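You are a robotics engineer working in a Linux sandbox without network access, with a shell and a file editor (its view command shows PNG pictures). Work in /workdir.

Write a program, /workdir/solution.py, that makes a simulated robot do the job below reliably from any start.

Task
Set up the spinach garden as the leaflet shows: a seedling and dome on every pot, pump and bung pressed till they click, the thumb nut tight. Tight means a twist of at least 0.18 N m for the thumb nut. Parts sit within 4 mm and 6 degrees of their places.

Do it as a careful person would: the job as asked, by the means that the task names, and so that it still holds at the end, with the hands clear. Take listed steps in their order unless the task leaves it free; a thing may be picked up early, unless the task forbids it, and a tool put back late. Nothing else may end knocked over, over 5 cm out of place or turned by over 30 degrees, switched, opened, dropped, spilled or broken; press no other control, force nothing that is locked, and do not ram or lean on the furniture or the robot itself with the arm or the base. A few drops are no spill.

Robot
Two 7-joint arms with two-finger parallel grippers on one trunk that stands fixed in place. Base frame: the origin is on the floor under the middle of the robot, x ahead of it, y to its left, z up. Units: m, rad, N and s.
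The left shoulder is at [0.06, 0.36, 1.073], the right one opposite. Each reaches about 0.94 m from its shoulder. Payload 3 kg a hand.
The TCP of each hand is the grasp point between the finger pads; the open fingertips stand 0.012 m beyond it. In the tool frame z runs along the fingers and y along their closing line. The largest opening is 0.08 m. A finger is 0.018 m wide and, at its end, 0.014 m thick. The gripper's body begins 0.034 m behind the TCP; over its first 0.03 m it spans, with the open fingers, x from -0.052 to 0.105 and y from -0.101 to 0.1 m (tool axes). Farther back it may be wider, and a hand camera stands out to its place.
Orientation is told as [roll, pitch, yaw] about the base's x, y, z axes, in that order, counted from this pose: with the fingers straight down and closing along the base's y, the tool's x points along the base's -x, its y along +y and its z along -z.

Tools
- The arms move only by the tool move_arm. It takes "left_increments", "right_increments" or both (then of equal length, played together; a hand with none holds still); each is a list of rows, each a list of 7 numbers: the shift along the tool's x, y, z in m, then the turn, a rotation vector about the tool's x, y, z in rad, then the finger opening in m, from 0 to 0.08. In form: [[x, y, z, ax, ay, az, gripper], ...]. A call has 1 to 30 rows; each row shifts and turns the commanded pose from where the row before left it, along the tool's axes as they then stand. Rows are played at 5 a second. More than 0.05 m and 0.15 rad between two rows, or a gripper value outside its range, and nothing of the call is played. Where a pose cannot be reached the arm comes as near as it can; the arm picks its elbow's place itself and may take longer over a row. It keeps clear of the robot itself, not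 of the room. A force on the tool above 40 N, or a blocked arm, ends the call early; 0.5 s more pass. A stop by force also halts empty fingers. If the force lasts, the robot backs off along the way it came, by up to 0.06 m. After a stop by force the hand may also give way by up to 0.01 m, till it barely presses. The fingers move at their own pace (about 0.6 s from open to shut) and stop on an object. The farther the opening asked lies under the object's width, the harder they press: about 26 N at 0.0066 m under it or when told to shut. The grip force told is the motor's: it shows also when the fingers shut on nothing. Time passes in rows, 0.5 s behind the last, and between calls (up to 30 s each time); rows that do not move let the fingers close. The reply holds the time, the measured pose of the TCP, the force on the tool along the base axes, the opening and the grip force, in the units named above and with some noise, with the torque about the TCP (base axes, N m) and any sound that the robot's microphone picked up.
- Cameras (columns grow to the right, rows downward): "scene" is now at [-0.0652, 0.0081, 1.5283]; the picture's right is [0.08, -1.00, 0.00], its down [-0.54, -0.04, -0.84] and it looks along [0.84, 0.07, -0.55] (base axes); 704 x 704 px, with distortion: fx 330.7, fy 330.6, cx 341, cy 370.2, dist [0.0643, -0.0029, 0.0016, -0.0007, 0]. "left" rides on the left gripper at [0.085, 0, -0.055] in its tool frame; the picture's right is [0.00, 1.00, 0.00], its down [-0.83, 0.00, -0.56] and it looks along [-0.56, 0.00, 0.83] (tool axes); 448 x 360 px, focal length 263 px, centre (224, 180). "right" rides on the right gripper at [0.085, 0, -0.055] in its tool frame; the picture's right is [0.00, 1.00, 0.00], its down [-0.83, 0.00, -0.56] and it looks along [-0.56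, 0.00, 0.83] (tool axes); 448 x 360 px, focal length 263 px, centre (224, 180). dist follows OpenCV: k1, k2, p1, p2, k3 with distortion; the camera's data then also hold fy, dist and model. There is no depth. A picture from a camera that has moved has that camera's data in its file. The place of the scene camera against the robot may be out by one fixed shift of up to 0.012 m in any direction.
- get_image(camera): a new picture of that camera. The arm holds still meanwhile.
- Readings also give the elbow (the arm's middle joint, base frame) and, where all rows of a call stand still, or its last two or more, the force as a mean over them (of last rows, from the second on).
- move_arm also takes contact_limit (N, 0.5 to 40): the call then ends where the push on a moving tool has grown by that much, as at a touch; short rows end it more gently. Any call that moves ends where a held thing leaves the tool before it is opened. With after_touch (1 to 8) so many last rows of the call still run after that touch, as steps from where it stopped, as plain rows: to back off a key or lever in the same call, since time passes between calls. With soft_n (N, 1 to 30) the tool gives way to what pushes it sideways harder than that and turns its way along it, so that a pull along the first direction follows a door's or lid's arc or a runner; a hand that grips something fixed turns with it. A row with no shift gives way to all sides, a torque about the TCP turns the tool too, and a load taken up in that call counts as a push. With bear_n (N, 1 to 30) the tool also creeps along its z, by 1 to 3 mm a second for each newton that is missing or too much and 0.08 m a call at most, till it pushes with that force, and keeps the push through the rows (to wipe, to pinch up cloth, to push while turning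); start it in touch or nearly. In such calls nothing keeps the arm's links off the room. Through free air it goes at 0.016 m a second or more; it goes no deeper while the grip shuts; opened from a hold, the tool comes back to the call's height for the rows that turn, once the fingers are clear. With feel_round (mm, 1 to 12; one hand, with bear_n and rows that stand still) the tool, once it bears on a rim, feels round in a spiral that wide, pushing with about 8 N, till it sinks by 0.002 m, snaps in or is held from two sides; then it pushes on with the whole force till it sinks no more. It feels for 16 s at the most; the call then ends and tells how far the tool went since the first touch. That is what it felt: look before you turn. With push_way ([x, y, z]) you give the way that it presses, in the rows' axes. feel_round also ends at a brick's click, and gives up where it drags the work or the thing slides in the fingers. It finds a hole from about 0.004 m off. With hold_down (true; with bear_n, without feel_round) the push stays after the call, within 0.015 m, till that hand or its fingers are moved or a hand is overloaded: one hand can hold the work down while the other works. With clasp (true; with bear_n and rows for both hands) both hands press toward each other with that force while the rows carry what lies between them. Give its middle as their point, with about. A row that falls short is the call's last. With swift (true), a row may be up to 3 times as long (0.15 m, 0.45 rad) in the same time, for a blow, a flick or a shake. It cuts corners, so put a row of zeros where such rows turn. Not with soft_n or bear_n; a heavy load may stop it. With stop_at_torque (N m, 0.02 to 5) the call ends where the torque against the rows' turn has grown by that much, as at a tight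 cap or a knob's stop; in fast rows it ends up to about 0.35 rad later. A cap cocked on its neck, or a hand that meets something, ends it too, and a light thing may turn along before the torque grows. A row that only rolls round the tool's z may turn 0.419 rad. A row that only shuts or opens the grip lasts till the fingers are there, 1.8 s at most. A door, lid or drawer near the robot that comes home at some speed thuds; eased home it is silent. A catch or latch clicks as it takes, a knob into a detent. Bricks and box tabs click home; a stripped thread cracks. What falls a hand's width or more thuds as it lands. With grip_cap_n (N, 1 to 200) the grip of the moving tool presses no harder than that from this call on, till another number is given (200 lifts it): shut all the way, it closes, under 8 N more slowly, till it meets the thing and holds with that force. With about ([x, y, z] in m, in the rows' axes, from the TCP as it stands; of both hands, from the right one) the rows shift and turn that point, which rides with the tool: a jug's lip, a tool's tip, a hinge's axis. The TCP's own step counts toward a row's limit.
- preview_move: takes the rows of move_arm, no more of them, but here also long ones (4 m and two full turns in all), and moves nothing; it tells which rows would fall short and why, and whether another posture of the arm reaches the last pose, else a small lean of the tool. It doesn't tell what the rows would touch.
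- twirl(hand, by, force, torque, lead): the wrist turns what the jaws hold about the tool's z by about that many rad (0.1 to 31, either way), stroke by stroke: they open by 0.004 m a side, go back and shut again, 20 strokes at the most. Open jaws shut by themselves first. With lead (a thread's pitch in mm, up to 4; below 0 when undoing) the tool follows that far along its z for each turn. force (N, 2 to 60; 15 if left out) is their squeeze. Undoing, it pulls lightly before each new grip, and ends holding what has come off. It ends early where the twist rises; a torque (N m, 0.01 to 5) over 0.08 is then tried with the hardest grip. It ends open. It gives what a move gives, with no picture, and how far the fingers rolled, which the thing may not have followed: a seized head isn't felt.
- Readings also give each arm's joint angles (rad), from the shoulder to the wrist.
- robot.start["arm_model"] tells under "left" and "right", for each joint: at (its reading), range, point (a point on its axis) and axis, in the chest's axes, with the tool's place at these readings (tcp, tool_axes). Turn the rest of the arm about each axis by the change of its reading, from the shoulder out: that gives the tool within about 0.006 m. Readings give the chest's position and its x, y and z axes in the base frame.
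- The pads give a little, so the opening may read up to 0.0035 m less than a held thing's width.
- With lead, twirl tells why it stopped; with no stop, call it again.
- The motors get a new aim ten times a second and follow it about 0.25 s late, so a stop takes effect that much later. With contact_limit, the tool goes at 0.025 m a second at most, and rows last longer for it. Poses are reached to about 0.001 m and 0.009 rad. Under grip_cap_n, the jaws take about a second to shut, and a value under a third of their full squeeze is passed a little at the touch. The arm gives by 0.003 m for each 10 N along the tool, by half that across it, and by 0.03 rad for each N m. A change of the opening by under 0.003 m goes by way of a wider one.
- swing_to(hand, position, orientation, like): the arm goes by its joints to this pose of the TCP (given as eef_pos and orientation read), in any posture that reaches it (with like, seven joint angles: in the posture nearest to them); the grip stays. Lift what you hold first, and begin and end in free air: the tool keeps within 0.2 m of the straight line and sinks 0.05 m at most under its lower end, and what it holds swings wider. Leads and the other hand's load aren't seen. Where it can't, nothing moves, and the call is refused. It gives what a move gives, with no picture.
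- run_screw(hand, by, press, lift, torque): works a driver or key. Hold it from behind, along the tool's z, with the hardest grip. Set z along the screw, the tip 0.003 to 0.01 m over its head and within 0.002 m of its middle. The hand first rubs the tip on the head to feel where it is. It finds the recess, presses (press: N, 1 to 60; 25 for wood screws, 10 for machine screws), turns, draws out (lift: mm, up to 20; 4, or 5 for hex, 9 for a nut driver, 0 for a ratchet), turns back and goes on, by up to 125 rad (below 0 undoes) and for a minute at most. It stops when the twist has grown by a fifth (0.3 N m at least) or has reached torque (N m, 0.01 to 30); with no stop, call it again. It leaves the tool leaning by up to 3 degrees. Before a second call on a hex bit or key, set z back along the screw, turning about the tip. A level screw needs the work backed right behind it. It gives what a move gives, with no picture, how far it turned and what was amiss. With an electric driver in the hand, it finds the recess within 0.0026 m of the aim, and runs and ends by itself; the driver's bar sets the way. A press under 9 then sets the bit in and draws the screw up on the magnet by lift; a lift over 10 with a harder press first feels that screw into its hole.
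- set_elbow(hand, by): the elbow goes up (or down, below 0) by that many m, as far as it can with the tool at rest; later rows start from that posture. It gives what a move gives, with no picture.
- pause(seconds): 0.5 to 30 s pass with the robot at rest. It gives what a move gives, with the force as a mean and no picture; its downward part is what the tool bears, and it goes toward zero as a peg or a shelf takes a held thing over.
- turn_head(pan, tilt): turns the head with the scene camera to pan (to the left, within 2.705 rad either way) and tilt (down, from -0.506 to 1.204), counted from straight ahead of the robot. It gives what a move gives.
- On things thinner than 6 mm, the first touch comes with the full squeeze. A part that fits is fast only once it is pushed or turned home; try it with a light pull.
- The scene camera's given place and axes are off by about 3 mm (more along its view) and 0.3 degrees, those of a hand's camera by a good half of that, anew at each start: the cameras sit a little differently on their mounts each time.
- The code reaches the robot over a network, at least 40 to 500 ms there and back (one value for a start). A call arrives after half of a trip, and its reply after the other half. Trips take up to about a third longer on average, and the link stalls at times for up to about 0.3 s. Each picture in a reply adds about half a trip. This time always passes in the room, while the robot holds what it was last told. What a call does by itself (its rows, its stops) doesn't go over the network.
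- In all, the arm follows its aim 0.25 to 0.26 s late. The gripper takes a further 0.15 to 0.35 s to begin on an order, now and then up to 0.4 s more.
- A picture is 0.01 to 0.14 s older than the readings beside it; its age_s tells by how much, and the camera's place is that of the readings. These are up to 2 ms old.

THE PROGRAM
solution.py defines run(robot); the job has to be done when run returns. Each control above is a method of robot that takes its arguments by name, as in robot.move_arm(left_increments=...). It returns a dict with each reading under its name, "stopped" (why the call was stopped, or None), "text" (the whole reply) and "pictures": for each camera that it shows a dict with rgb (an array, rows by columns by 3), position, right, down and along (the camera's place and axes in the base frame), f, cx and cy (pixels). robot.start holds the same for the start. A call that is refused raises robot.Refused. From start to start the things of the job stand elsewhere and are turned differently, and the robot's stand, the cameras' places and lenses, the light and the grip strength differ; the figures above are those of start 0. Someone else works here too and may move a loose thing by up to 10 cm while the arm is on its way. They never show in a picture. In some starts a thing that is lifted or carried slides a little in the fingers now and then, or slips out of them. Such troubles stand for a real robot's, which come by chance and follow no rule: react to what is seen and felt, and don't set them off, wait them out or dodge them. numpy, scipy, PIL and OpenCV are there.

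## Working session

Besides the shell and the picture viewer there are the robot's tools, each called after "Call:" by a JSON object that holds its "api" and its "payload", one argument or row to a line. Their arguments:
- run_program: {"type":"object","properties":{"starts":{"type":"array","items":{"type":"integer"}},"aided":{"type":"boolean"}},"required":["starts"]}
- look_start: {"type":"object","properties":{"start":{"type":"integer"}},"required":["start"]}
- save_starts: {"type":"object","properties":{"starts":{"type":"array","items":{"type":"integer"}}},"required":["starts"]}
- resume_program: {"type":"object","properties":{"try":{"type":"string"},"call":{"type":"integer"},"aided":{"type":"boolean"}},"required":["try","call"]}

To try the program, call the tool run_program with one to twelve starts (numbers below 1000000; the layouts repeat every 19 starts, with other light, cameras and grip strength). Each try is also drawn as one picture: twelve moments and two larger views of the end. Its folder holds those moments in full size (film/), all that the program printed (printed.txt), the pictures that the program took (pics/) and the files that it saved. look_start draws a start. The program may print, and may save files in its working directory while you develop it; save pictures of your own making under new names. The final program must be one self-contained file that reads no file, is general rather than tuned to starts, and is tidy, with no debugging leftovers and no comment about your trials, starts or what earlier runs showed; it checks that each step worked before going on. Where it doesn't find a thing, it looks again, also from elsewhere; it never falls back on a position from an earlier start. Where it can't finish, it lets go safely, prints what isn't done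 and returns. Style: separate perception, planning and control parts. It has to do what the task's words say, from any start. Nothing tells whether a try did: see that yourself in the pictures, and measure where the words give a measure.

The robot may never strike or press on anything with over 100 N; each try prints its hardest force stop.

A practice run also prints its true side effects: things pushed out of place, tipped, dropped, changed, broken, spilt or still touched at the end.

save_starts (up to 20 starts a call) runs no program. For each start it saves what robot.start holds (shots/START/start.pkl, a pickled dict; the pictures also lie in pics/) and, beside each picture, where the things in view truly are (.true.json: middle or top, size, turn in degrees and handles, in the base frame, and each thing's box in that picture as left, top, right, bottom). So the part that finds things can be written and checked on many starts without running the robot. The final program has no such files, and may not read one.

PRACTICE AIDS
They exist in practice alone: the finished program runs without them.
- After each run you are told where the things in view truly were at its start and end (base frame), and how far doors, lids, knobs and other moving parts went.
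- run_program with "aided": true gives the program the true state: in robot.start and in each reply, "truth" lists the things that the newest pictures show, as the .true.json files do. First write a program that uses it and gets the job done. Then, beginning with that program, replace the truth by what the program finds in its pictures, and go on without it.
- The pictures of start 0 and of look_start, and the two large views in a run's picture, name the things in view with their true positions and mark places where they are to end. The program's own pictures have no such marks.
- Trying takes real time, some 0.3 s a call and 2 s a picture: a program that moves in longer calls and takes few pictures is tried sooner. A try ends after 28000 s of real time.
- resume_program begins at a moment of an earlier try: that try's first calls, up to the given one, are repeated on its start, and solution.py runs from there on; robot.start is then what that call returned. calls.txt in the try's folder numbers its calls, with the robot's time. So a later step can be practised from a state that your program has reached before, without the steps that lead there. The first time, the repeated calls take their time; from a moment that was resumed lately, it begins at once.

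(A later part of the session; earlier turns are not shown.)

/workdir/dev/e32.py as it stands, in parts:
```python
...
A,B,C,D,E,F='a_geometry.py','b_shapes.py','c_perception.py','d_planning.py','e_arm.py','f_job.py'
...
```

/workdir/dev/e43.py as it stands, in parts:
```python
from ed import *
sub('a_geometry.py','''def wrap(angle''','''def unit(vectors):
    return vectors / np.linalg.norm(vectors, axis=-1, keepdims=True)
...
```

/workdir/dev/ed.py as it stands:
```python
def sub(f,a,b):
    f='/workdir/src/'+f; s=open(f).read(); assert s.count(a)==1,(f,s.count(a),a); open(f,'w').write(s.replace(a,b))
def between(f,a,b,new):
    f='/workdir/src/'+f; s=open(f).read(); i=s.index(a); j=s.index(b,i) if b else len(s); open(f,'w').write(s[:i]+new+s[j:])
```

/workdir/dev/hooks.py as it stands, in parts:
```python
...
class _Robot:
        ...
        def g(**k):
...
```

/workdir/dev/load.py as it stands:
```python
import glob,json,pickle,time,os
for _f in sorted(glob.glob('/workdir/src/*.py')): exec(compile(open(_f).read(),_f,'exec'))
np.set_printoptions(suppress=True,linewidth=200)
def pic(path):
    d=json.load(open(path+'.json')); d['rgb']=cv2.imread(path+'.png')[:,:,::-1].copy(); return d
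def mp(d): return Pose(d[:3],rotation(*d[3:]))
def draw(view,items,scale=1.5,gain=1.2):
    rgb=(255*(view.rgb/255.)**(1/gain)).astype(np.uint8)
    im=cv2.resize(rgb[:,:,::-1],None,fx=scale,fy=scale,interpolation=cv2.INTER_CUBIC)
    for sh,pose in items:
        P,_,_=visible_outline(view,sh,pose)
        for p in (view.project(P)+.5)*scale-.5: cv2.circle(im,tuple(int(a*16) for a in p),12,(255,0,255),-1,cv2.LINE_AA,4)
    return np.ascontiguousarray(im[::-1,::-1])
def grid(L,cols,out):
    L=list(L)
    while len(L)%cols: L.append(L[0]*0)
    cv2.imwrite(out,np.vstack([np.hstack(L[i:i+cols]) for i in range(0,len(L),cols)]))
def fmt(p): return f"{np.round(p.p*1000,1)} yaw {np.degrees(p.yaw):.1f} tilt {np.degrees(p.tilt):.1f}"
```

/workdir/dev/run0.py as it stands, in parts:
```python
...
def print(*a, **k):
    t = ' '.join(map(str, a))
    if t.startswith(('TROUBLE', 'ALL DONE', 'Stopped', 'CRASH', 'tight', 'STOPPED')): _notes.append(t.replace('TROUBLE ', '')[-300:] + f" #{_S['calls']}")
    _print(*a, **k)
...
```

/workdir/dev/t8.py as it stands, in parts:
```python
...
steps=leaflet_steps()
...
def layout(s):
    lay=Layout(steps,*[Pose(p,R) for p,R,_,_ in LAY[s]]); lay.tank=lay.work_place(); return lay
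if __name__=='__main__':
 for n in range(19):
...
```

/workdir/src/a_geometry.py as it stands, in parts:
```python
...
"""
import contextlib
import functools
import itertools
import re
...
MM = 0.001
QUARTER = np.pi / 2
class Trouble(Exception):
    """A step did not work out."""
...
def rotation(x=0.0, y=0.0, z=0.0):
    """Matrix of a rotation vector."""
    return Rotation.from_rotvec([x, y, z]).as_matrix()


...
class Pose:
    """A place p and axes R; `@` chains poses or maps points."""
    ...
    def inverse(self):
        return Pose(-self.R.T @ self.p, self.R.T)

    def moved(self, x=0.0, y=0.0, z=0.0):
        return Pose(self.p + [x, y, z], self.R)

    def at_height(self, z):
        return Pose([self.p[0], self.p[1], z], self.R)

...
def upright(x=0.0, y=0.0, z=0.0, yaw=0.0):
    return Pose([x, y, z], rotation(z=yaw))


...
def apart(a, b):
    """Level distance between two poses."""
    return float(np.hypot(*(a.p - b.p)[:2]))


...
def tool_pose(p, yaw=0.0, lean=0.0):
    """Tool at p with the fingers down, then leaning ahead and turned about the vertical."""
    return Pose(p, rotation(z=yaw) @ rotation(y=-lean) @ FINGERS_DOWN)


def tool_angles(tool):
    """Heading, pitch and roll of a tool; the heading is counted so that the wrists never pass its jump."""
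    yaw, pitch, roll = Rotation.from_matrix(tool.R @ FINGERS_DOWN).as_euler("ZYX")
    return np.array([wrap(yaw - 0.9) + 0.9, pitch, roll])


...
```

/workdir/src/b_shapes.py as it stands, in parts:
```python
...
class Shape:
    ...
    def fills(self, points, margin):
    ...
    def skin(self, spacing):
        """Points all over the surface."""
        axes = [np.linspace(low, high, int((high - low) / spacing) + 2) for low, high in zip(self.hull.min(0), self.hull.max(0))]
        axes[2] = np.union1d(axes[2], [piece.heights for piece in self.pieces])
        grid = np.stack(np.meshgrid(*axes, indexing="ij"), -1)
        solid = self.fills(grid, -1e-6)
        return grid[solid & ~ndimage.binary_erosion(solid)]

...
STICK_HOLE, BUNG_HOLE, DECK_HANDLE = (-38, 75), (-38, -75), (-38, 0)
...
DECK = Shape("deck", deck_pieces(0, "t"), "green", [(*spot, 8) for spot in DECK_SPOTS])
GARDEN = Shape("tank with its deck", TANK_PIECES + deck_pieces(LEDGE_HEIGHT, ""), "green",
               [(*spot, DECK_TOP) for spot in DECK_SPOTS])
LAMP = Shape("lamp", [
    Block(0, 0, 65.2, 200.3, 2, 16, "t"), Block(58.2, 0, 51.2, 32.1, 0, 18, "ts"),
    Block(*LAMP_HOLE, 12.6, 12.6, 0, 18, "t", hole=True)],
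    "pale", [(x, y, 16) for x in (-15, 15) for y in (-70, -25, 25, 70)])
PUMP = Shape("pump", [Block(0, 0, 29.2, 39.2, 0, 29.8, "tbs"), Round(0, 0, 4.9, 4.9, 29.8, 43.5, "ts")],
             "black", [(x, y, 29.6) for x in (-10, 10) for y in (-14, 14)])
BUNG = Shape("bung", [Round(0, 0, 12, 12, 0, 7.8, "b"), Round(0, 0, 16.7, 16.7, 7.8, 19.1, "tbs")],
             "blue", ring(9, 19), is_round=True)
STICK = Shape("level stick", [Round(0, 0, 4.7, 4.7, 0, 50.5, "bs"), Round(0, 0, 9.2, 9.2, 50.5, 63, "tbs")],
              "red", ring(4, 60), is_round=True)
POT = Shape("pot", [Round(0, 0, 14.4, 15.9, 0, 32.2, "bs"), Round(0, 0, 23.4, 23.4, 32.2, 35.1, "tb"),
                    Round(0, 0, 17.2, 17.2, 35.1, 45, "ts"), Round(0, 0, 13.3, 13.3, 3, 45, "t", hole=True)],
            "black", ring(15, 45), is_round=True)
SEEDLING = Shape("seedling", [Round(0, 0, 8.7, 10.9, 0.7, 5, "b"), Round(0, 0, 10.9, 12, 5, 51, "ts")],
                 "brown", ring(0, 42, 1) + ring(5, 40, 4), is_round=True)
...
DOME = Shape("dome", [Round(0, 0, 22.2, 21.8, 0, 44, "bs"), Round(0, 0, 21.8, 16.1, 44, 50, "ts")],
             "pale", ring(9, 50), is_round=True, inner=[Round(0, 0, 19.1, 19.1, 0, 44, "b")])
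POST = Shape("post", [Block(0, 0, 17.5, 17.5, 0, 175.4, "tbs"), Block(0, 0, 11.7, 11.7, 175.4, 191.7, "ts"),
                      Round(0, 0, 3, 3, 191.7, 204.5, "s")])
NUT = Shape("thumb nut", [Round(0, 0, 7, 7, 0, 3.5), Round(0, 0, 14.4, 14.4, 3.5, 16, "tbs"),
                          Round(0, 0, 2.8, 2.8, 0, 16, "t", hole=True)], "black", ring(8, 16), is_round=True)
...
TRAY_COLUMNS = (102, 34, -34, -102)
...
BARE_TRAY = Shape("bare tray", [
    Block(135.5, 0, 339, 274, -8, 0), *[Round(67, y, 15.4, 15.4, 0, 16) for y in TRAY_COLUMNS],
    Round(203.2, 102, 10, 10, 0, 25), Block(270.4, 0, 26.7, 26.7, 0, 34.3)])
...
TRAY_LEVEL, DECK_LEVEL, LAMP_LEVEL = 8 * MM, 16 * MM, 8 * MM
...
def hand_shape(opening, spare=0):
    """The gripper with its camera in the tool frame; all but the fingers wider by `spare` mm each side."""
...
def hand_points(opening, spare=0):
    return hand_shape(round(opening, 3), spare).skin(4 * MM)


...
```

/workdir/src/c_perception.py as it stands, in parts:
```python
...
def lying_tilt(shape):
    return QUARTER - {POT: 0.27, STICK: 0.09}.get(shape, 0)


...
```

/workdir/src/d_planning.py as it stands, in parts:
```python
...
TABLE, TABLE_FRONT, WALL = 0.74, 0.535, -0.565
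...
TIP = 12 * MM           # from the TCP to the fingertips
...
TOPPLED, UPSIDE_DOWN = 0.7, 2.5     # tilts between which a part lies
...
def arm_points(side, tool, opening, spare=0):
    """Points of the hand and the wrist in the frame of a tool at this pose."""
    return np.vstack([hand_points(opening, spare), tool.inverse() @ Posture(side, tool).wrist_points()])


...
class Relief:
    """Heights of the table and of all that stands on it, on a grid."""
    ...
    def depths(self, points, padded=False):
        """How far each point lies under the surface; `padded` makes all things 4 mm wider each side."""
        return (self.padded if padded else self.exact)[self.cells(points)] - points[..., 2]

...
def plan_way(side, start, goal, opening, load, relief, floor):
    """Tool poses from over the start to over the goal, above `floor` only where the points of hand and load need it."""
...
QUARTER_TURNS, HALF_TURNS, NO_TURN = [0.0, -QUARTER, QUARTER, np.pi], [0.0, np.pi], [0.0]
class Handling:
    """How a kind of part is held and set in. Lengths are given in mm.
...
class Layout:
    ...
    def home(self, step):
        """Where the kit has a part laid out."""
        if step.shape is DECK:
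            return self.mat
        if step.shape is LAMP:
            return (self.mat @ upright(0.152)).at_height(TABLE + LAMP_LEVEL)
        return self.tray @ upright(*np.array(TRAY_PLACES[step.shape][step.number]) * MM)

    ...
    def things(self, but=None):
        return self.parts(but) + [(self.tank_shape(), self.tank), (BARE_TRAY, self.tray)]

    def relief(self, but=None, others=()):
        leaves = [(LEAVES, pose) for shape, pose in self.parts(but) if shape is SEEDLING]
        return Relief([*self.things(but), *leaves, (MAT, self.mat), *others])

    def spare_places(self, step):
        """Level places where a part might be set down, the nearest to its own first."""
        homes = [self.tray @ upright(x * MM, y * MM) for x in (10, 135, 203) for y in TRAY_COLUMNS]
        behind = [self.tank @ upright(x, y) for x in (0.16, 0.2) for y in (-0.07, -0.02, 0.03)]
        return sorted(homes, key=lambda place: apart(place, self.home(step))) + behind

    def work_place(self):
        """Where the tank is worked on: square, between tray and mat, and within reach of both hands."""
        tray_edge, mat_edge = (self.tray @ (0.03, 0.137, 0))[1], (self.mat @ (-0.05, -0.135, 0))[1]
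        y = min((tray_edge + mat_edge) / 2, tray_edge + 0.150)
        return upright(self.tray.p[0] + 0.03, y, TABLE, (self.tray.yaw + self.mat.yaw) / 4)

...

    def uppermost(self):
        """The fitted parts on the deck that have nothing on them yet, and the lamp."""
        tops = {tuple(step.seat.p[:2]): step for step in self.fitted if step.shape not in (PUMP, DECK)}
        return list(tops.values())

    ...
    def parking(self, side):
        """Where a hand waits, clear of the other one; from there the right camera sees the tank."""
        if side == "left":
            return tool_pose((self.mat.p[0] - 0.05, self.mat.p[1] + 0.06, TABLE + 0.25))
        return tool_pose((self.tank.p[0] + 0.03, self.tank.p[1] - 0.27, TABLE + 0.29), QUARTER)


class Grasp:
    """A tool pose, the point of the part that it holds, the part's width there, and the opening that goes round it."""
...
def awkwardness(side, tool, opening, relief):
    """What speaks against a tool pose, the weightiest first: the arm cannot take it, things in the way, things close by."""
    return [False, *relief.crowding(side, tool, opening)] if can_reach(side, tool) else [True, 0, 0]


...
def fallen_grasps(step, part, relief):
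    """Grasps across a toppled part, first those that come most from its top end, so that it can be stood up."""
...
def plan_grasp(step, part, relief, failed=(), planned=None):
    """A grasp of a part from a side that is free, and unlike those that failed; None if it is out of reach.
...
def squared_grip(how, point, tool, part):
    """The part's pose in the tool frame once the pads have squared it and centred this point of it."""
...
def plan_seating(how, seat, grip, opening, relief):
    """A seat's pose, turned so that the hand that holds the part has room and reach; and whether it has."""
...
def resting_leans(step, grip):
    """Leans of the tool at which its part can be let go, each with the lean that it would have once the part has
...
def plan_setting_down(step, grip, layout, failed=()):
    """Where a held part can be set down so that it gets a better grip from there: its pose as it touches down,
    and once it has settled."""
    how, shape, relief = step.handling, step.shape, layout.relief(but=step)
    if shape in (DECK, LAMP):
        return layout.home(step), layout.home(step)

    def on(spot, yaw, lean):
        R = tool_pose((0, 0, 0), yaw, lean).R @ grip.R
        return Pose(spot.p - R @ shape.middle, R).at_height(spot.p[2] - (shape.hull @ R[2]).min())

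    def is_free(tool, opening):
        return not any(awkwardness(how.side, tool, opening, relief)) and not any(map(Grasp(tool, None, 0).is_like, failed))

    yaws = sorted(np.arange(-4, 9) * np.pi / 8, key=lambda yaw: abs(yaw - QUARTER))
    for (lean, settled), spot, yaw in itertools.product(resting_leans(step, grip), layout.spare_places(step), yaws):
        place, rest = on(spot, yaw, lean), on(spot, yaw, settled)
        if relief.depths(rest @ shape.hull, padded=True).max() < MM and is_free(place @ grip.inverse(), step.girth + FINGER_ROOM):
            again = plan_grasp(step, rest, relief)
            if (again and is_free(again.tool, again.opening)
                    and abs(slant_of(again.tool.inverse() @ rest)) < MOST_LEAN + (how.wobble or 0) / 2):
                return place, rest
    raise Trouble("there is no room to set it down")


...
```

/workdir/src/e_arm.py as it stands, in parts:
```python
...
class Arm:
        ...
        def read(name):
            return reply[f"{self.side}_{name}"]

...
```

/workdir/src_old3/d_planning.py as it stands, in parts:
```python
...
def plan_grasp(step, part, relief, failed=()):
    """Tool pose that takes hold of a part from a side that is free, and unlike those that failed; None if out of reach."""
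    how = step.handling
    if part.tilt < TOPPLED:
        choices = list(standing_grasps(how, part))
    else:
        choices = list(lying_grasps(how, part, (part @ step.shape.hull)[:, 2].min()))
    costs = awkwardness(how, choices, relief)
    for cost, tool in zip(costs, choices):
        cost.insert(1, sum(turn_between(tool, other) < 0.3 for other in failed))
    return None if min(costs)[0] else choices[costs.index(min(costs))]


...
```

```bash
cd /workdir/dev; cat > e46.py <<'E'
from ed import *
f='d_planning.py'
between(f,"HANDLING = {","# Heights of the seats",'''HANDLING = {
    PUMP: Handling("right", (0, 0, 43.5), 9.8, 0, 0, 44, 8, 85, 1.2, seats=HALF_TURNS, waists=[25, 15], wobble=0.5),
    DECK: Handling("left", (*DECK_HANDLE, 22), 11.4, -QUARTER, 0, 28, 10, 30, 1.0, HALF_TURNS, NO_TURN),
    STICK: Handling("right", (0, 0, 64.5), 18.4, 0, 0.15, 63, 50.5, 80, 0.9, waists=[65, 57, 25]),
    BUNG: Handling("right", (0, 0, 22), 33.4, 0, 0, 19, 8, 30, 0.9, waists=[22, 14], wobble=0.55),
    POT: Handling("right", (0, 0, 49.3), 34.4, QUARTER, 0, 45, 32, 58, 2.0, waists=[52, 48, 19, 12], wobble=0.3),
    SEEDLING: Handling("right", (0, 0, 55.5), 24, QUARTER, 0, 70, 42, 62, 2.0, squeeze=12, waists=[46, 30, 14], wobble=0.12),
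    DOME: Handling("right", (0, 0, 40), 44.2, QUARTER, 0, 50, 10, 48, 1.2, squeeze=10, waists=[38, 24, 12], wobble=0.4),
    POST: Handling("right", (0, 0, 174), 17.5, 0, 0.3, 205, 50, 95, 0.9, QUARTER_TURNS, QUARTER_TURNS,
                   waists=[168, 130, 95, 50, 15]),
    LAMP: Handling("left", (46, 0, 16), 32.1, 0, 0.1, 18, 16.5, 45, 1.2, NO_TURN, NO_TURN),
    NUT: Handling("right", (0, 0, 17), 28.8, 0, 0, 16, 11, 45, 1.0, waists=[17, 10], wobble=0.55),
}

''')
between(f,"        point = np.array([0, 0, z])\n","def plan_grasp",'''        point = np.array([0, 0, z])
        waist = skin[np.abs(skin[:, 2] - min(z, how.top - 3 * MM)) < 1.5 * MM] @ part.R.T
        across, tool = waist @ tool.R[:, 1], Pose(part @ point, tool.R)
        width = np.ptp(across) + 0.5 * MM
        flank = 0 if step.shape.is_round else waist[:, 2].max() - (part.R @ point)[2]
        rise = relief.depths(tool @ hand_points(width + room)).max() + 1.5 * MM
        tool = tool.moved(z=np.clip(rise, 0, flank + 6.5 * MM))
        if not hand_shape(round(width + 2 * MM, 3)).fills(tool.inverse() @ part @ skin[::3], 0).any():
            yield Grasp(tool, point, width, room)


''')
between(f,"    def is_free(tool, opening):","def next_offset",'''    def is_free(tool, opening):
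        return not any(awkwardness(how.side, tool, opening, relief)[:2])

    def leads_on(rest):
        if rest.tilt < TOPPLED:
            again = plan_grasp(step, rest, relief)
        else:
            again = next(fallen_grasps(step, rest, relief))
        return again and is_free(again.tool, again.opening + 4 * MM)

    yaws = sorted(np.arange(-4, 9) * np.pi / 8, key=lambda yaw: abs(yaw - QUARTER))
    for (lean, settled), spot, yaw in itertools.product(resting_leans(step, grip), layout.spare_places(step), yaws):
        place, rest = on(spot, yaw, lean), on(spot, yaw, settled)
        letting_go = Grasp(place @ grip.inverse(), None, step.girth)
        if (relief.depths(rest @ shape.hull, padded=True).max() < MM and is_free(letting_go.tool, letting_go.opening)
                and not any(map(letting_go.is_like, failed)) and leads_on(rest)):
            return place, rest
    raise Trouble("there is no room to set it down")


''')
E
python3 e46.py; cat > t14.py <<'E'
# coverage of fallen-part recovery (geometry only)
from t8 import *
import collections,warnings; warnings.simplefilter('ignore')
rng=np.random.default_rng(int(sys.argv[1])); N=int(sys.argv[2]); res=collections.Counter(); bad=[]
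names=sys.argv[3].split(',') if sys.argv[3:] else None
def state(n,s):
    lay=layout(n)
    for o in steps[:steps.index(s)]: del lay.loose[o]; lay.fitted.append(o)
    return lay
def sample(lay,s,R):
    h=s.handling; part=lay.loose[s]; G=plan_grasp(s,part,R); grip=squared_grip(h,G.point,G.tool,part)
    seat,_=plan_seating(h,lay.tank@s.seat,grip,G.opening,R)
    way=plan_way(h.side,G.tool.moved(z=.015),seat.moved(z=h.hover)@grip.inverse(),G.opening,grip@s.shape.skin(4*MM),R,TABLE+TRAY_LEVEL+h.top+TIP+3*MM)
    P=np.array([w@grip.p for w in way]); L=np.r_[0,np.cumsum(np.linalg.norm(np.diff(P,axis=0),axis=1))]
    for _ in range(3000):
        u=rng.random()*L[-1]; p0=np.array([np.interp(u,L,P[:,k]) for k in range(3)]); H=max(0,-R.depths(p0[None])[0])
        topple=1 if s.shape in (STICK,POST) else .8 if s.shape is SEEDLING else .1 if H<.025 else .6
        kind='up' if rng.random()>topple else 'down' if s.shape in (POT,DOME,BUNG,NUT) and rng.random()<(.5 if s.shape in (BUNG,NUT) else .1) else 'lying'
        att=np.eye(3) if kind=='up' else rotation(y=np.pi) if kind=='down' else rotation(x=QUARTER) if s.shape is PUMP and rng.random()<.5 else rotation(y=lying_tilt(s.shape))
        for _ in range(30):
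            p=p0+rng.normal(0,.008+.3*H+.012*(kind!='up'),3); A=rotation(z=rng.uniform(-np.pi,np.pi) if kind!='up' else rng.normal(0,.3))@att
            pose=Pose(p-A@s.shape.middle,A).at_height(TABLE); pts=pose@s.shape.skin(3*MM); d=R.depths(pts); pose=pose.moved(z=d.max()); pts[:,2]+=d.max()
            low=pts[pts[:,2]<pts[:,2].min()+2*MM]
            if (R.depths(low)>-3*MM).mean()>.8 and min(abs(pts[:,2].min()-TABLE-k*MM) for k in (0,8,74))<1.5*MM and p[0]>.55 and R.depths(pose@s.shape.middle[None])[0]>-(pose@s.shape.middle)[2]+pts[:,2].min()-9*MM: return pose,kind
def solve(lay,s,R):
    h=s.handling; log=[]
    for k in range(5):
        part=lay.loose[s]; G=plan_grasp(s,part,R)
        if G is None: return 'unreachable',log
        a=awkwardness(h.side,G.tool,G.opening,R)
        grip=squared_grip(h,G.point,G.tool,part); log.append(f"g{np.round(tool_angles(G.tool)[:2],1)}z{G.point[2]*1000:.0f}")
        if a[1]:
            d=R.depths(G.tool@arm_points(h.side,G.tool,G.opening)).max(); q=np.abs(lay.tank.inverse()@part@s.shape.middle)
            R2=Relief([(sh,p) for sh,p in lay.things(but=s) if apart(p,lay.tank)>.125 and sh is not GARDEN or sh is BARE_TRAY]); G2=plan_grasp(s,part,R2)
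            return ('graze' if d<3*MM else 'inside' if q[0]<.07 and q[1]<.12 else 'tank' if G2 and not awkwardness(h.side,G2.tool,G2.opening,R2)[1] else 'parts'),log+[f"{d*1000:.0f}mm"]
        if plan_seating(h,lay.tank@s.seat,grip,G.opening,R)[1]: return f'ok{k}',log
        try: pl,rest=plan_setting_down(s,grip,lay)
        except Trouble: return 'noroom',log
        log.append(f"s{np.round(tool_angles(pl@grip.inverse())[:2],1)}t{rest.tilt:.1f}"); lay.loose[s]=rest
    return 'loop',log
if __name__=='__main__':
  for i in range(N):
    c=[s for s in steps if s.shape not in (DECK,LAMP) and (not names or s.shape.name in names)]; c=c+[x for x in c if x.shape is PUMP]*3; s=c[i%len(c)]; n=int(rng.integers(19)); lay=state(n,s); R=lay.relief(but=s)
    pose,kind=sample(lay,s,R)
    lay.loose[s]=pose; t=time.time(); r,log=solve(lay,s,R); res[s.shape.name,r]+=1
    print(s.shape.name.split()[-1],r,n,s.number,kind,np.round((lay.tank.inverse()@pose@s.shape.middle)*1000),round(np.arctan2(pose.R[1,2],pose.R[0,2]),1),*log,f"{time.time()-t:.0f}s",flush=True)
E
cat > cov.sh <<'E'
#!/bin/bash
# cov.sh N [names]
cd /workdir/dev; (timeout 560 python3 t14.py 1 $1 $2 > ../tmp/c1.txt &  timeout 560 python3 t14.py 2 $1 $2 > ../tmp/c2.txt; wait); sort ../tmp/c1.txt ../tmp/c2.txt > ../tmp/c.txt
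awk '{c[$1" "$2]++; k[$1]; t++; if($2~/^ok/) g++} END{for(p in k){s=p":"; n=asorti(c,o); for(i=1;i<=n;i++){split(o[i],a," "); if(a[1]==p) s=s" "a[2]"="c[o[i]]}; print s}; print g"/"t}' ../tmp/c.txt 2>/dev/null || cut -d' ' -f1,2 ../tmp/c.txt | uniq -c | awk '{s[$2]=s[$2]" "$3"="$1; t+=$1; if($3~/^ok/) g+=$1} END{for(p in s) print p":"s[p]; print g"/"t}'
E
chmod +x cov.sh; ./cov.sh 200; grep -E 'noroom|loop|unreach' ../tmp/c.txt | cut -c1-150 | head -50
```

```text
bung: graze=4 noroom=3 ok0=7 ok1=2 parts=3 tank=1
nut: graze=2 noroom=1 ok0=4 ok1=2 parts=2 tank=9
seedling: graze=2 inside=6 noroom=7 ok0=20 ok1=2 ok2=22 parts=6 tank=14 unreachable=1
pump: graze=1 inside=3 noroom=16 ok0=31 ok1=3 ok2=4 parts=11 tank=8 unreachable=3
pot: noroom=10 ok0=63 ok1=2 tank=5
dome: graze=4 noroom=1 ok0=39 ok1=18 tank=16 unreachable=2
stick: graze=2 noroom=6 ok0=4 tank=5 unreachable=3
post: graze=1 noroom=2 ok1=16 tank=1
239/400
bung noroom 0 0 lying [ 170. -119.   17.] 2.0 g[-1.1  0. ]z22 0s
bung noroom 13 0 lying [ 187. -209.   25.] -1.6 g[-1.6  0. ]z22 0s
bung noroom 14 0 lying [  56. -100.   91.] -0.6 g[-0.6  0.8]z14 0s
dome noroom 15 1 down [132. -47.  25.] -1.9 g[2.4 0. ]z12 1s
dome unreachable 2 0 lying [164.  53.  19.] 1.9 0s
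dome unreachable 7 0 lying [208. -97.  19.] 2.2 0s
nut noroom 9 0 down [ 152. -297.   16.] -2.4 g[0. 0.]z10 0s
post noroom 4 0 lying [  53. -162.   17.] 3.0 g[3.  0.3]z15 0s
post noroom 4 0 lying [136.   2.   9.] 2.1 g[2.1 0.3]z15 1s
pot noroom 0 2 lying [ -37. -230.   28.] -2.2 g[0.9 0. ]z52 1s
pot noroom 10 2 lying [ -33. -173.   28.] 1.4 g[1.4 0. ]z52 0s
pot noroom 10 3 lying [ -22. -252.   28.] -3.0 g[3.3 0. ]z52 0s
pot noroom 12 3 down [ -30. -237.   30.] -1.8 g[2.4 0.6]z12 0s
pot noroom 13 1 lying [ -39. -209.   28.] -2.0 g[1.1 0. ]z52 0s
pot noroom 16 2 lying [ -20. -207.   28.] 2.2 g[2.2 0. ]z52 0s
pot noroom 4 2 down [  -6. -319.   31.] 2.5 g[0.  0.3]z12 0s
pot noroom 6 2 down [ -10. -168.   30.] -2.9 g[2. 0.]z12 1s
pot noroom 6 3 down [  -5. -170.   30.] 2.6 g[2. 0.]z12 1s
pot noroom 7 2 lying [ -38. -258.   28.] -2.4 g[0.8 0. ]z48 0s
pump noroom 1 0 lying [ 186. -264.   23.] 1.4 g[-1.8  0.6]z15 0s
pump noroom 1 0 lying [ 207. -322.   23.] 1.4 g[1.4 0. ]z15 0s
pump noroom 1 0 lying [ 227. -372.   23.] -2.9 g[ 0.2 -0.2]z25 0s
pump noroom 11 0 lying [ 152. -213.   28.] 0.6 g[ 0.6 -0.2]z15 1s
pump noroom 13 0 lying [ 205. -208.   23.] 2.2 g[-1.  -0.2]z25 0s
pump noroom 17 0 lying [ 243. -190.   28.] 2.7 g[2.7 0.6]z15 0s
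pump noroom 18 0 lying [ 17. -50.  22.] 2.7 g[2.7 0. ]z25 0s
pump noroom 18 0 lying [ 222. -202.   23.] 2.9 g[-0.2 -0.2]z25 0s
pump noroom 2 0 lying [ 154. -212.   28.] 2.1 g[2.1 0. ]z15 1s
pump noroom 2 0 lying [117. -35.  15.] 2.9 g[2.9 0. ]z15 0s
pump noroom 4 0 lying [161. -86.  15.] -0.5 g[-0.5  0. ]z25 0s
pump noroom 5 0 lying [ 216. -411.   28.] -0.1 g[-0.1 -0.2]z15 0s
pump noroom 6 0 lying [-11.  48.  27.] 2.7 g[2.7 0.3]z25 0s
pump noroom 7 0 lying [ 217. -397.   23.] 0.1 g[ 0.1 -0.2]z15 0s
pump noroom 8 0 lying [ 167. -383.   28.] 2.1 g[ 2.1 -0.2]z15 0s
pump noroom 8 0 lying [ 195. -216.   23.] -1.1 g[-1.1  0. ]z25 0s
pump unreachable 11 0 lying [187.  22.  15.] 1.5 0s
pump unreachable 13 0 lying [ 257. -185.   28.] -0.8 0s
pump unreachable 6 0 lying [ 245. -145.   23.] 2.4 0s
seedling noroom 11 0 lying [ -11. -236.   20.] -1.1 g[2.  0.3]z14 1s
seedling noroom 13 0 lying [  -1. -151.   20.] -1.8 g[ 1.3 -0.2]z46 1s
seedling noroom 15 0 lying [152. -45.  12.] 0.3 g[3.4 0.3]z46 1s
seedling noroom 16 0 lying [ 158. -125.   12.] 0.5 g[0.5 0. ]z46 1s
seedling noroom 16 1 lying [58. 57. 86.] 1.9 g[ 1.9 -0.5]z30 1s
seedling noroom 3 0 lying [72. 82. 86.] -2.0 g[ 1.1 -0.2]z14 1s
seedling noroom 3 3 lying [  68. -112.   86.] 2.2 g[2.2 0.6]z14 1s
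seedling unreachable 11 0 lying [184.  38.  12.] 1.5 0s
stick noroom 10 0 lying [ 2. 70. 81.] 1.4 g[1.4 0.3]z65 0s
stick noroom 15 0 lying [15. 67. 81.] 0.4 g[0.4 0. ]z57 0s
stick noroom 16 0 lying [-10.  56.  81.] 0.2 g[0.2 0.3]z57 0s
stick noroom 2 0 lying [142. -38.   7.] 0.2 g[3.3 0.3]z65 0s
```

```bash
cd /workdir; python3 - <<'E'
import json,glob,pickle
L=pickle.load(open('dev/lay.pkl','rb'))
for s in range(19):
    t=json.load(open(glob.glob(f'shots/{s}/pics/*scene.true.json')[0])); t=t['things'] if isinstance(t,dict) else t
    o=[(x['name'][:12],[round(v,2) for v in x['centre'][:2]],[round(v,2) for v in x['size']]) for x in t if not any(k in x['name'] for k in('pot','seedling','dome','post','nut','bung','pump','stick','deck','lamp','tray','tank','mat'))]
    print(s,[[round(float(v),2) for v in p[0][:2]] for p in L[s]],o)
E
```

```text
0 [[0.82, 0.03], [0.61, -0.27], [0.67, 0.34]] []
1 [[0.81, 0.06], [0.61, -0.29], [0.67, 0.37]] []
2 [[0.8, -0.01], [0.61, -0.29], [0.67, 0.31]] []
3 [[0.82, 0.05], [0.62, -0.27], [0.7, 0.35]] []
4 [[0.81, 0.03], [0.61, -0.32], [0.71, 0.34]] []
5 [[0.84, 0.01], [0.61, -0.28], [0.68, 0.34]] []
6 [[0.83, 0.01], [0.62, -0.27], [0.68, 0.34]] []
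7 [[0.8, 0.02], [0.62, -0.31], [0.68, 0.33]] []
8 [[0.83, 0.02], [0.61, -0.26], [0.68, 0.31]] []
9 [[0.86, 0.02], [0.61, -0.26], [0.68, 0.34]] []
10 [[0.82, -0.01], [0.61, -0.31], [0.7, 0.35]] []
11 [[0.83, 0.02], [0.6, -0.3], [0.69, 0.35]] []
12 [[0.84, 0.05], [0.62, -0.28], [0.67, 0.35]] []
13 [[0.78, 0.03], [0.62, -0.27], [0.7, 0.32]] []
14 [[0.82, 0.05], [0.62, -0.3], [0.69, 0.36]] []
15 [[0.83, 0.02], [0.6, -0.26], [0.68, 0.32]] []
16 [[0.85, 0.03], [0.62, -0.28], [0.67, 0.37]] []
17 [[0.85, 0.04], [0.62, -0.29], [0.69, 0.34]] []
18 [[0.82, 0.03], [0.61, -0.28], [0.67, 0.33]] []
```

```bash
cd /workdir; python3 - <<'E'
import json,glob,pickle,cv2,numpy as np
ims=[]
for s in range(19):
    st=pickle.load(open(f'shots/{s}/start.pkl','rb'))
    if s==0:
        t=json.load(open(glob.glob(f'shots/{s}/pics/*scene.true.json')[0])); print(str(t)[:600]); print([x['name'] for x in (t['things'] if isinstance(t,dict) else t)])
    # top-down ortho mosaic of the table from the two hand cameras
    xs=np.arange(1.25,.45,-.0033); ys=np.arange(.6,-.7,-.0033); X,Y=np.meshgrid(xs,ys,indexing='ij'); P=np.dstack([X,Y,X*0+.74])
    p=st['pictures']['scene']; d=P-np.array(p['position']); u=d@np.array(p['right']); v=d@np.array(p['down']); w=d@np.array(p['along'])
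    a,b=u/w,v/w; k=p.get('dist',[0]*5); r2=a*a+b*b; g=1+k[0]*r2+k[1]*r2*r2
    im=cv2.remap(np.asarray(p['rgb'])[:,:,::-1].copy(),np.float32(a*g*p['f']+p['cx']),np.float32(b*g*p['f']+p['cy']),cv2.INTER_LINEAR)
    for x in (.55,.95,1.05): cv2.line(im,(0,int((1.25-x)/.0033)),(400,int((1.25-x)/.0033)),(0,0,255),1)
    cv2.putText(im,str(s),(3,14),0,.5,(0,255,255)); ims.append(im)
ims=ims[:12]
cv2.imwrite('tmp/a.png',np.vstack([np.hstack(ims[i:i+3]) for i in range(0,12,3)]))
E
```

```text
{'time_s': 0.0, 'things': [{'name': 'garden tank', 'centre': [0.835, 0.024, 0.778], 'size': [0.242, 0.174, 0.076], 'yaw': -96.0, 'tilt': 0, 'foot_top_z': [0.74, 0.816], 'box': [318, 388, 395, 441]}, {'name': 'planting deck', 'centre': [0.667, 0.342, 0.77], 'size': [0.232, 0.134, 0.028], 'yaw': -95.0, 'tilt': 0, 'foot_top_z': [0.756, 0.784], 'box': [210, 426, 297, 468]}, {'name': 'net pot', 'centre': [0.609, -0.169, 0.77], 'size': [0.047, 0.047, 0.045], 'yaw': -91.0, 'tilt': 0, 'foot_top_z': [0.748, 0.793], 'box': [414, 458, 431, 477]}, {'name': 'spinach seedling', 'centre': [0.676, -0.17, 0.78
['garden tank', 'planting deck', 'net pot', 'spinach seedling', 'seedling dome', 'net pot', 'spinach seedling', 'seedling dome', 'net pot', 'spinach seedling', 'seedling dome', 'net pot', 'spinach seedling', 'seedling dome', 'level stick', 'lamp post']
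```

View /workdir/tmp/a.png

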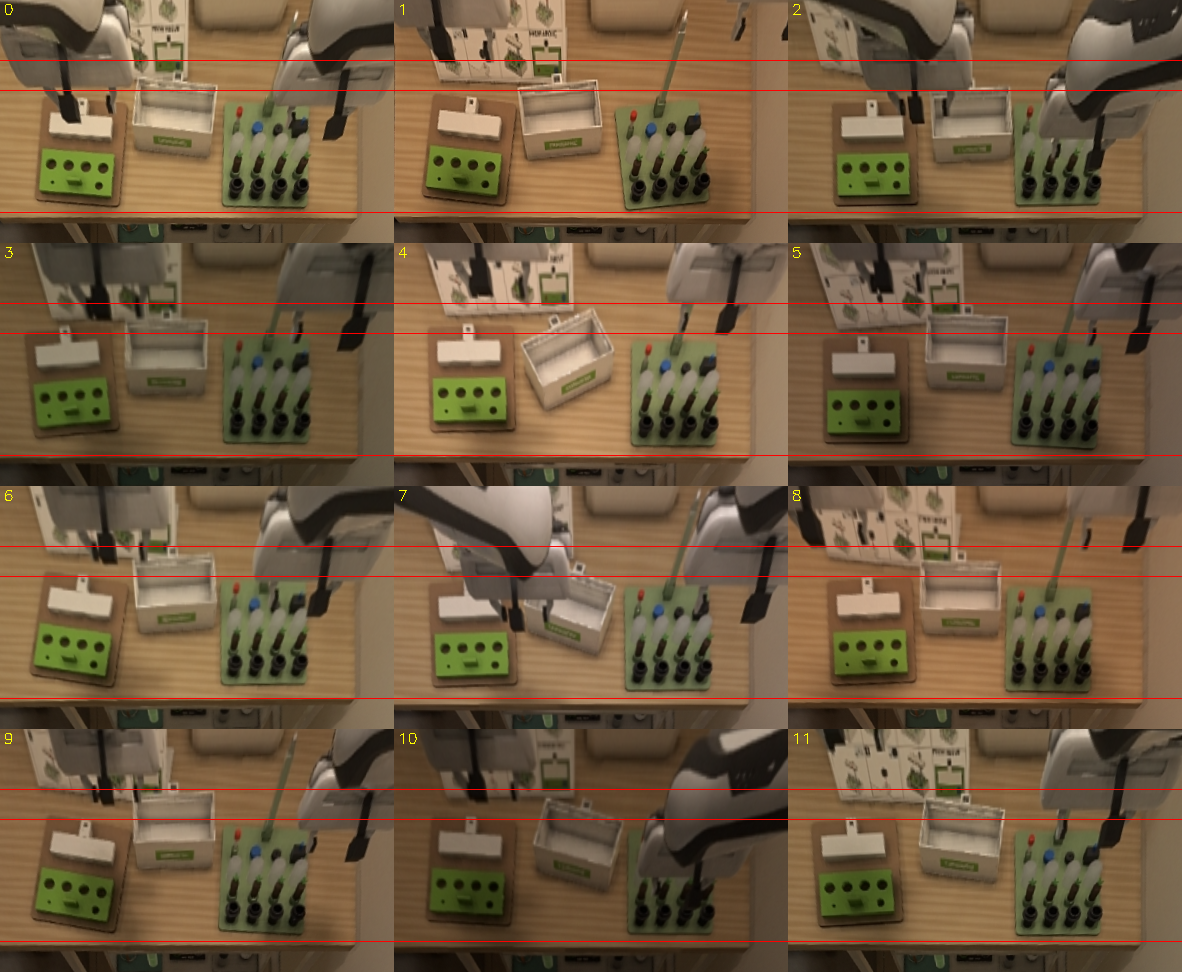

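```bash
cd /workdir/dev; cat > e47.py <<'E'
from ed import *
f='d_planning.py'
sub('a_geometry.py',"import contextlib\n","import contextlib\nimport copy\n")
between(f,"    def spare_places(self, step):","    def work_place(self):",'''    def spare_places(self, step):
        """Level places where a part might be set down: on the tray, the nearest to its own first, and on the table."""
        on_tray = [self.tray @ upright(x * MM, y * MM) for x in (10, 135, 203) for y in TRAY_COLUMNS]
        on_table = [self.work_place() @ upright(x, y) for x in (-0.01, 0.02, 0.18) for y in (0.0, -0.04, 0.04)]
        return sorted(on_tray, key=lambda place: apart(place, self.home(step))) + on_table

''')
sub(f,"    def uppermost(self):",'''    def with_tank(self, place):
        other = copy.copy(self)
        other.tank = place
        return other

    def can_slide_tank(self, place, but=None):
        """Whether the tank gets to a place ahead or nearer without meeting a loose part or taking one along."""
        back, way = self.tank.inverse(), (self.tank.inverse() @ place.p)[0]
        x, y, _ = np.vstack([back @ pose @ step.shape.hull for step, pose in self.loose.items() if step is not but] + [(1, 1, 1)]).T
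        return not np.any((min(way, 0) - 0.07 < x) & (x < max(way, 0) + 0.1) & (np.abs(y) < 0.118))

    def roomier(self, but=None):
        """Layouts in which the tank has been slid out of the way."""
        places = [self.work_place() @ upright(x) for x in (0.19, -0.05)]
        return [self.with_tank(place) for place in places if apart(place, self.tank) > 0.03 and self.can_slide_tank(place, but)]

    def uppermost(self):''')
sub(f,'''        return tool_pose((self.tank.p[0] + 0.03, self.tank.p[1] - 0.27, TABLE + 0.29), QUARTER)''','''        return tool_pose(self.work_place().p + (0.03, -0.27, 0.29), QUARTER)''')
sub(f,'''    raise Trouble("there is no room to set it down")
''','''    return None
''')
sub(f,'''    and once it has settled."""''','''    and once it has settled; None if there is no room."""''')
E
python3 e47.py; python3 - <<'E'
s=open('t14.py').read()
i=s.index('def solve'); j=s.index("if __name__")
s=s[:i]+'''def solve(lay,s,R):
    h=s.handling; log=[]; W=lay.with_tank(lay.tank); RW=R
    def blocked(L):
        R=L.relief(but=s); G=plan_grasp(s,L.loose[s],R)
        return (1e6 if G is None else awkwardness(h.side,G.tool,G.opening,R)[1]),G,R
    for k in range(5):
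        part=lay.loose[s]; b,G,R=blocked(lay)
        if b:
            for L in lay.roomier():
                b2,G2,R2=blocked(L)
                if b2<b/2: b,G,R,lay=b2,G2,R2,L; log.append(f"T{L.tank.p[0]:.2f}"); break
        if G is None: return 'unreachable',log
        grip=squared_grip(h,G.point,G.tool,part); log.append(f"g{np.round(tool_angles(G.tool)[:2],1)}z{G.point[2]*1000:.0f}")
        if b:
            d=R.depths(G.tool@arm_points(h.side,G.tool,G.opening)).max(); q=np.abs(lay.tank.inverse()@part@s.shape.middle)
            R2=Relief([(sh,p) for sh,p in lay.things(but=s) if apart(p,lay.tank)>.125 and sh is not GARDEN or sh is BARE_TRAY]); G2=plan_grasp(s,part,R2)
            if d>=3*MM: return ('inside' if q[0]<.07 and q[1]<.12 else 'tank' if G2 and not awkwardness(h.side,G2.tool,G2.opening,R2)[1] else 'parts'),log+[f"{d*1000:.0f}mm"]
        if plan_seating(h,W.tank@s.seat,grip,G.opening,RW)[1]: return f'ok{k}',log
        for L in [lay]+lay.roomier(s):
            if r:=plan_setting_down(s,grip,L): break
        else: return 'noroom',log
        if L is not lay: log.append(f"T{L.tank.p[0]:.2f}")
        pl,rest=r; lay=L
        log.append(f"s{np.round(tool_angles(pl@grip.inverse())[:2],1)}t{rest.tilt:.1f}@{np.round((W.tank.inverse()@rest@s.shape.middle)[:2]*100).astype(int)}"); lay.loose[s]=rest
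    return 'loop',log
'''+s[j:]
open('t14.py','w').write(s)
E
./cov.sh 200; grep -vE ' ok' ../tmp/c.txt | cut -c1-130 | sed 's/  */ /g' | head -90
```

```text
bung: noroom=4 ok0=7 ok1=3 ok2=3 parts=2 tank=1
nut: noroom=3 ok0=7 ok1=3 parts=2 tank=5
seedling: inside=6 noroom=1 ok0=20 ok1=2 ok2=40 parts=6 tank=4 unreachable=1
pump: inside=3 ok0=31 ok1=8 ok2=18 parts=11 tank=6 unreachable=3
pot: noroom=4 ok0=64 ok1=12
dome: noroom=1 ok0=44 ok1=21 tank=12 unreachable=2
stick: ok0=4 ok1=12 tank=1 unreachable=3
post: ok1=19 tank=1
318/400
bung noroom 11 0 down [ 243. -218. 18.] -1.8 g[2.4 0.6]z14 2s
bung noroom 18 0 down [156. -84. 10.] 0.6 T0.59 g[2.2 0.6]z14 2s
bung noroom 2 0 down [157. -55. 10.] 0.5 g[2.9 0.3]z14 2s
bung noroom 5 0 down [ 165. -129. 10.] -2.6 g[2. 0.3]z14 2s
bung parts 2 0 down [ 103. -129. 10.] -1.4 g[1.8 0. ]z14 30mm 1s
bung parts 5 0 up [ 193. -262. 18.] 0.0 g[-1.2 0. ]z22 3mm 1s
bung tank 5 0 up [ 114. -118. 10.] 0.0 g[1.9 0. ]z22 20mm 0s
dome noroom 15 1 down [132. -47. 25.] -1.9 g[2.4 0. ]z12 1s
dome tank 0 0 lying [121. -58. 19.] -1.5 g[-1.5 0.8]z38 56mm 0s
dome tank 0 3 lying [131. -99. 19.] 0.8 g[0.8 0. ]z38 16mm 0s
dome tank 12 0 lying [110. -36. 19.] -2.5 g[3.8 0. ]z12 62mm 0s
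dome tank 13 0 lying [110. -99. 19.] -1.8 g[-1.8 0.8]z38 53mm 0s
dome tank 13 2 lying [ 113. -106. 19.] 0.7 g[0.7 0. ]z38 17mm 0s
dome tank 14 0 lying [184. 12. 19.] -0.2 g[2.9 0.6]z12 15mm 0s
dome tank 15 0 lying [105. 96. 19.] 0.0 g[3.2 0.3]z24 32mm 0s
dome tank 15 2 lying [138. -34. 19.] -2.2 T0.58 g[1. 0.]z24 16mm 0s
dome tank 16 2 lying [113. -94. 19.] -1.4 g[-1.4 0.8]z38 43mm 0s
dome tank 18 0 lying [105. 45. 19.] -2.0 g[ 1.2 -0.2]z12 57mm 0s
dome tank 4 2 lying [ 109. -117. 19.] -2.7 g[0.4 0.3]z12 22mm 0s
dome tank 9 0 lying [117. -67. 19.] 1.2 g[1.2 0. ]z38 51mm 0s
dome unreachable 2 0 lying [164. 53. 19.] 1.9 0s
dome unreachable 7 0 lying [208. -97. 19.] 2.2 0s
nut noroom 18 0 down [ 119. -182. 16.] -1.3 T0.83 g[0.6 0. ]z10 1s
nut noroom 2 0 down [ -46. -158. 16.] -0.5 T0.83 g[0. 0.]z10 1s
nut noroom 9 0 down [ 152. -297. 16.] -2.4 g[0. 0.]z10 1s
nut parts 11 0 down [174. 2. 8.] -1.8 T0.58 g[ 1.4 -0.4]z10 56mm 2s
nut parts 2 0 down [212. -82. 8.] -2.6 g[ 1. -0.4]z10 66mm 1s
nut tank 1 0 up [131. -19. 8.] 0.0 T0.59 g[-0.9 0. ]z17 62mm 0s
nut tank 10 0 up [ 129. -165. 16.] 0.0 T0.83 g[0.8 0. ]z17 7mm 0s
nut tank 18 0 up [ 95. -91. 8.] 0.0 g[2.6 0. ]z17 156mm 0s
nut tank 6 0 up [ 147. -152. 16.] 0.0 T0.60 g[-0.4 0. ]z17 33mm 0s
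nut tank 9 0 up [193. -76. 8.] 0.0 g[ 0.7 -0.3]z17 74mm 0s
post tank 10 0 lying [159. -27. 9.] 1.0 g[ 1. -0.2]z130 24mm 0s
pot noroom 12 3 down [ -30. -237. 30.] -1.8 g[2.4 0.6]z12 0s
pot noroom 4 2 down [ -6. -319. 31.] 2.5 g[0. 0.3]z12 1s
pot noroom 6 2 down [ -10. -168. 30.] -2.9 g[2. 0.]z12 1s
pot noroom 6 3 down [ -5. -170. 30.] 2.6 g[2. 0.]z12 1s
pump inside 12 0 lying [ 41. -47. 22.] 1.7 g[1.7 0. ]z15 45mm 0s
pump inside 18 0 lying [ -7. -78. 22.] 0.4 g[0.4 0. ]z25 34mm 0s
pump inside 9 0 lying [ 12. -74. 22.] 2.8 g[2.8 0. ]z15 26mm 0s
pump parts 0 0 lying [ 225. -326. 23.] 2.2 g[-1. -0.2]z15 141mm 1s
pump parts 11 0 lying [ 186. -213. 28.] -2.1 g[1.1 0. ]z25 29mm 1s
pump parts 12 0 lying [ 149. -214. 23.] 1.1 g[1.1 0.3]z15 24mm 1s
pump parts 13 0 lying [ 147. -296. 23.] -1.6 g[1.6 0.6]z15 130mm 1s
pump parts 14 0 lying [ 135. -139. 28.] 0.8 g[0.8 0. ]z25 29mm 1s
pump parts 17 0 lying [ 188. -345. 28.] 2.6 g[2.6 0.8]z25 95mm 0s
pump parts 18 0 lying [ 237. -360. 23.] -0.5 g[2.7 0.8]z15 156mm 1s
pump parts 3 0 lying [ 210. -192. 23.] 0.6 g[ 0.6 -0.2]z25 112mm 1s
pump parts 5 0 lying [ 203. -295. 23.] 0.7 g[ 0.7 -0.2]z15 77mm 0s
pump parts 7 0 lying [ 138. -156. 28.] 2.6 g[2.6 0.3]z15 6mm 1s
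pump parts 8 0 lying [ 207. -191. 23.] -2.7 g[3.6 0.3]z25 136mm 1s
pump tank 15 0 lying [118. -87. 15.] -2.7 g[3.5 0. ]z25 6mm 0s
pump tank 17 0 lying [114. -38. 20.] -2.7 g[0.4 0. ]z15 42mm 0s
pump tank 4 0 lying [100. -50. 20.] 2.0 g[2. 0.]z15 42mm 0s
pump tank 5 0 lying [121. -43. 20.] 0.7 g[0.7 0. ]z15 23mm 0s
pump tank 8 0 lying [ 120. -104. 15.] 1.5 g[1.5 0. ]z25 20mm 0s
pump tank 9 0 lying [109. -97. 20.] -1.6 g[1.6 0. ]z25 23mm 0s
pump unreachable 11 0 lying [187. 22. 15.] 1.5 0s
pump unreachable 13 0 lying [ 257. -185. 28.] -0.8 0s
pump unreachable 6 0 lying [ 245. -145. 23.] 2.4 0s
seedling inside 12 2 lying [ 44. -47. 86.] 1.0 g[1. 0.3]z30 3mm 0s
seedling inside 13 0 lying [ 52. -32. 86.] -1.9 g[-1.9 0.6]z14 5mm 0s
seedling inside 16 0 lying [51. 49. 86.] -1.7 g[1.5 0. ]z46 6mm 0s
seedling inside 18 1 lying [ 41. -107. 86.] 1.0 g[1. 0.6]z14 5mm 0s
seedling inside 3 0 lying [51. 70. 86.] -2.1 g[ 1.1 -0.2]z14 8mm 0s
seedling inside 4 2 lying [-17. 24. 86.] -1.0 g[-1. 0.]z14 13mm 0s
seedling noroom 3 3 lying [ 68. -112. 86.] 2.2 g[2.2 0.6]z14 2s
seedling parts 12 2 lying [ 39. -219. 20.] 0.1 T0.84 g[0.1 0. ]z46 10mm 1s
seedling parts 16 2 lying [ 70. -156. 20.] -0.8 g[2.3 0. ]z46 9mm 1s
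seedling parts 17 3 lying [ 46. -264. 20.] 1.1 g[1.1 0. ]z14 9mm 1s
seedling parts 18 3 lying [ 59. -305. 20.] -1.5 g[-1.5 0. ]z14 38mm 1s
seedling parts 7 3 lying [ 59. -229. 20.] 1.8 g[1.8 0. ]z30 9mm 1s
seedling parts 8 3 lying [ 66. -296. 20.] 1.7 g[1.7 0. ]z30 6mm 1s
seedling tank 0 0 lying [131. -41. 12.] -2.0 T0.59 g[1.2 0. ]z30 23mm 0s
seedling tank 1 1 lying [ 102. -103. 12.] -2.7 g[ 3.6 -0.2]z14 29mm 0s
seedling tank 15 0 lying [139. -10. 12.] -1.8 T0.58 g[-1.8 0.6]z46 23mm 1s
seedling tank 8 1 lying [ 85. -121. 12.] -2.2 g[1. 0.3]z14 71mm 0s
seedling unreachable 11 0 lying [184. 38. 12.] 1.5 0s
stick tank 11 0 lying [110. -88. 7.] 2.5 g[2.5 0. ]z25 29mm 0s
stick unreachable 16 0 lying [222. -51. 7.] 1.6 0s
stick unreachable 8 0 lying [154. 48. 7.] 2.5 0s
stick unreachable 9 0 lying [116. 44. 7.] 1.8 0s
```

```bash
cd /workdir/dev; cat > t12.py <<'E'
from t8 import *
import warnings; warnings.simplefilter('ignore')
lay=layout(int(sys.argv[1])); ims=[]
for step in steps:
    how=step.handling; rel=lay.relief(but=step); part=lay.loose[step]
    G=plan_grasp(step,part,rel); g=G.tool; grip=g.inverse()@part
    seat,ok=plan_seating(how,lay.tank@step.seat,grip,G.opening,rel); goal=seat.moved(z=how.hover)@grip.inverse()
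    way=plan_way(how.side,g.moved(z=.015),goal,G.opening,grip@step.shape.skin(4*MM),rel,TABLE+TRAY_LEVEL+how.top+TIP+.003)
    P=np.array([w@grip.p for w in way])
    im=cv2.cvtColor(np.clip((rel.exact-TABLE)*2000+40,0,255).astype(np.uint8),8)
    c=((P[:,:2]-rel.CORNER)/rel.CELL).astype(np.int32)
    for a,z in zip(c,-rel.depths(P)): cv2.circle(im,(int(a[1]),int(a[0])),3,(0,255,0) if z<.03 else (0,200,255) if z<.06 else (0,0,255),-1)
    im=im[110:320,170:500][::-1,::-1].copy(); cv2.putText(im,step.name,(3,14),0,.5,(0,255,255))
    if step.shape not in (DECK,LAMP) and step.name!='pot 2': ims.append(im)
    del lay.loose[step]; lay.fitted.append(step)
grid([cv2.resize(i,None,fx=.9,fy=.9) for i in ims],4,'/workdir/tmp/a.png')
E
python3 t12.py 0
```

```text
(no output)
```

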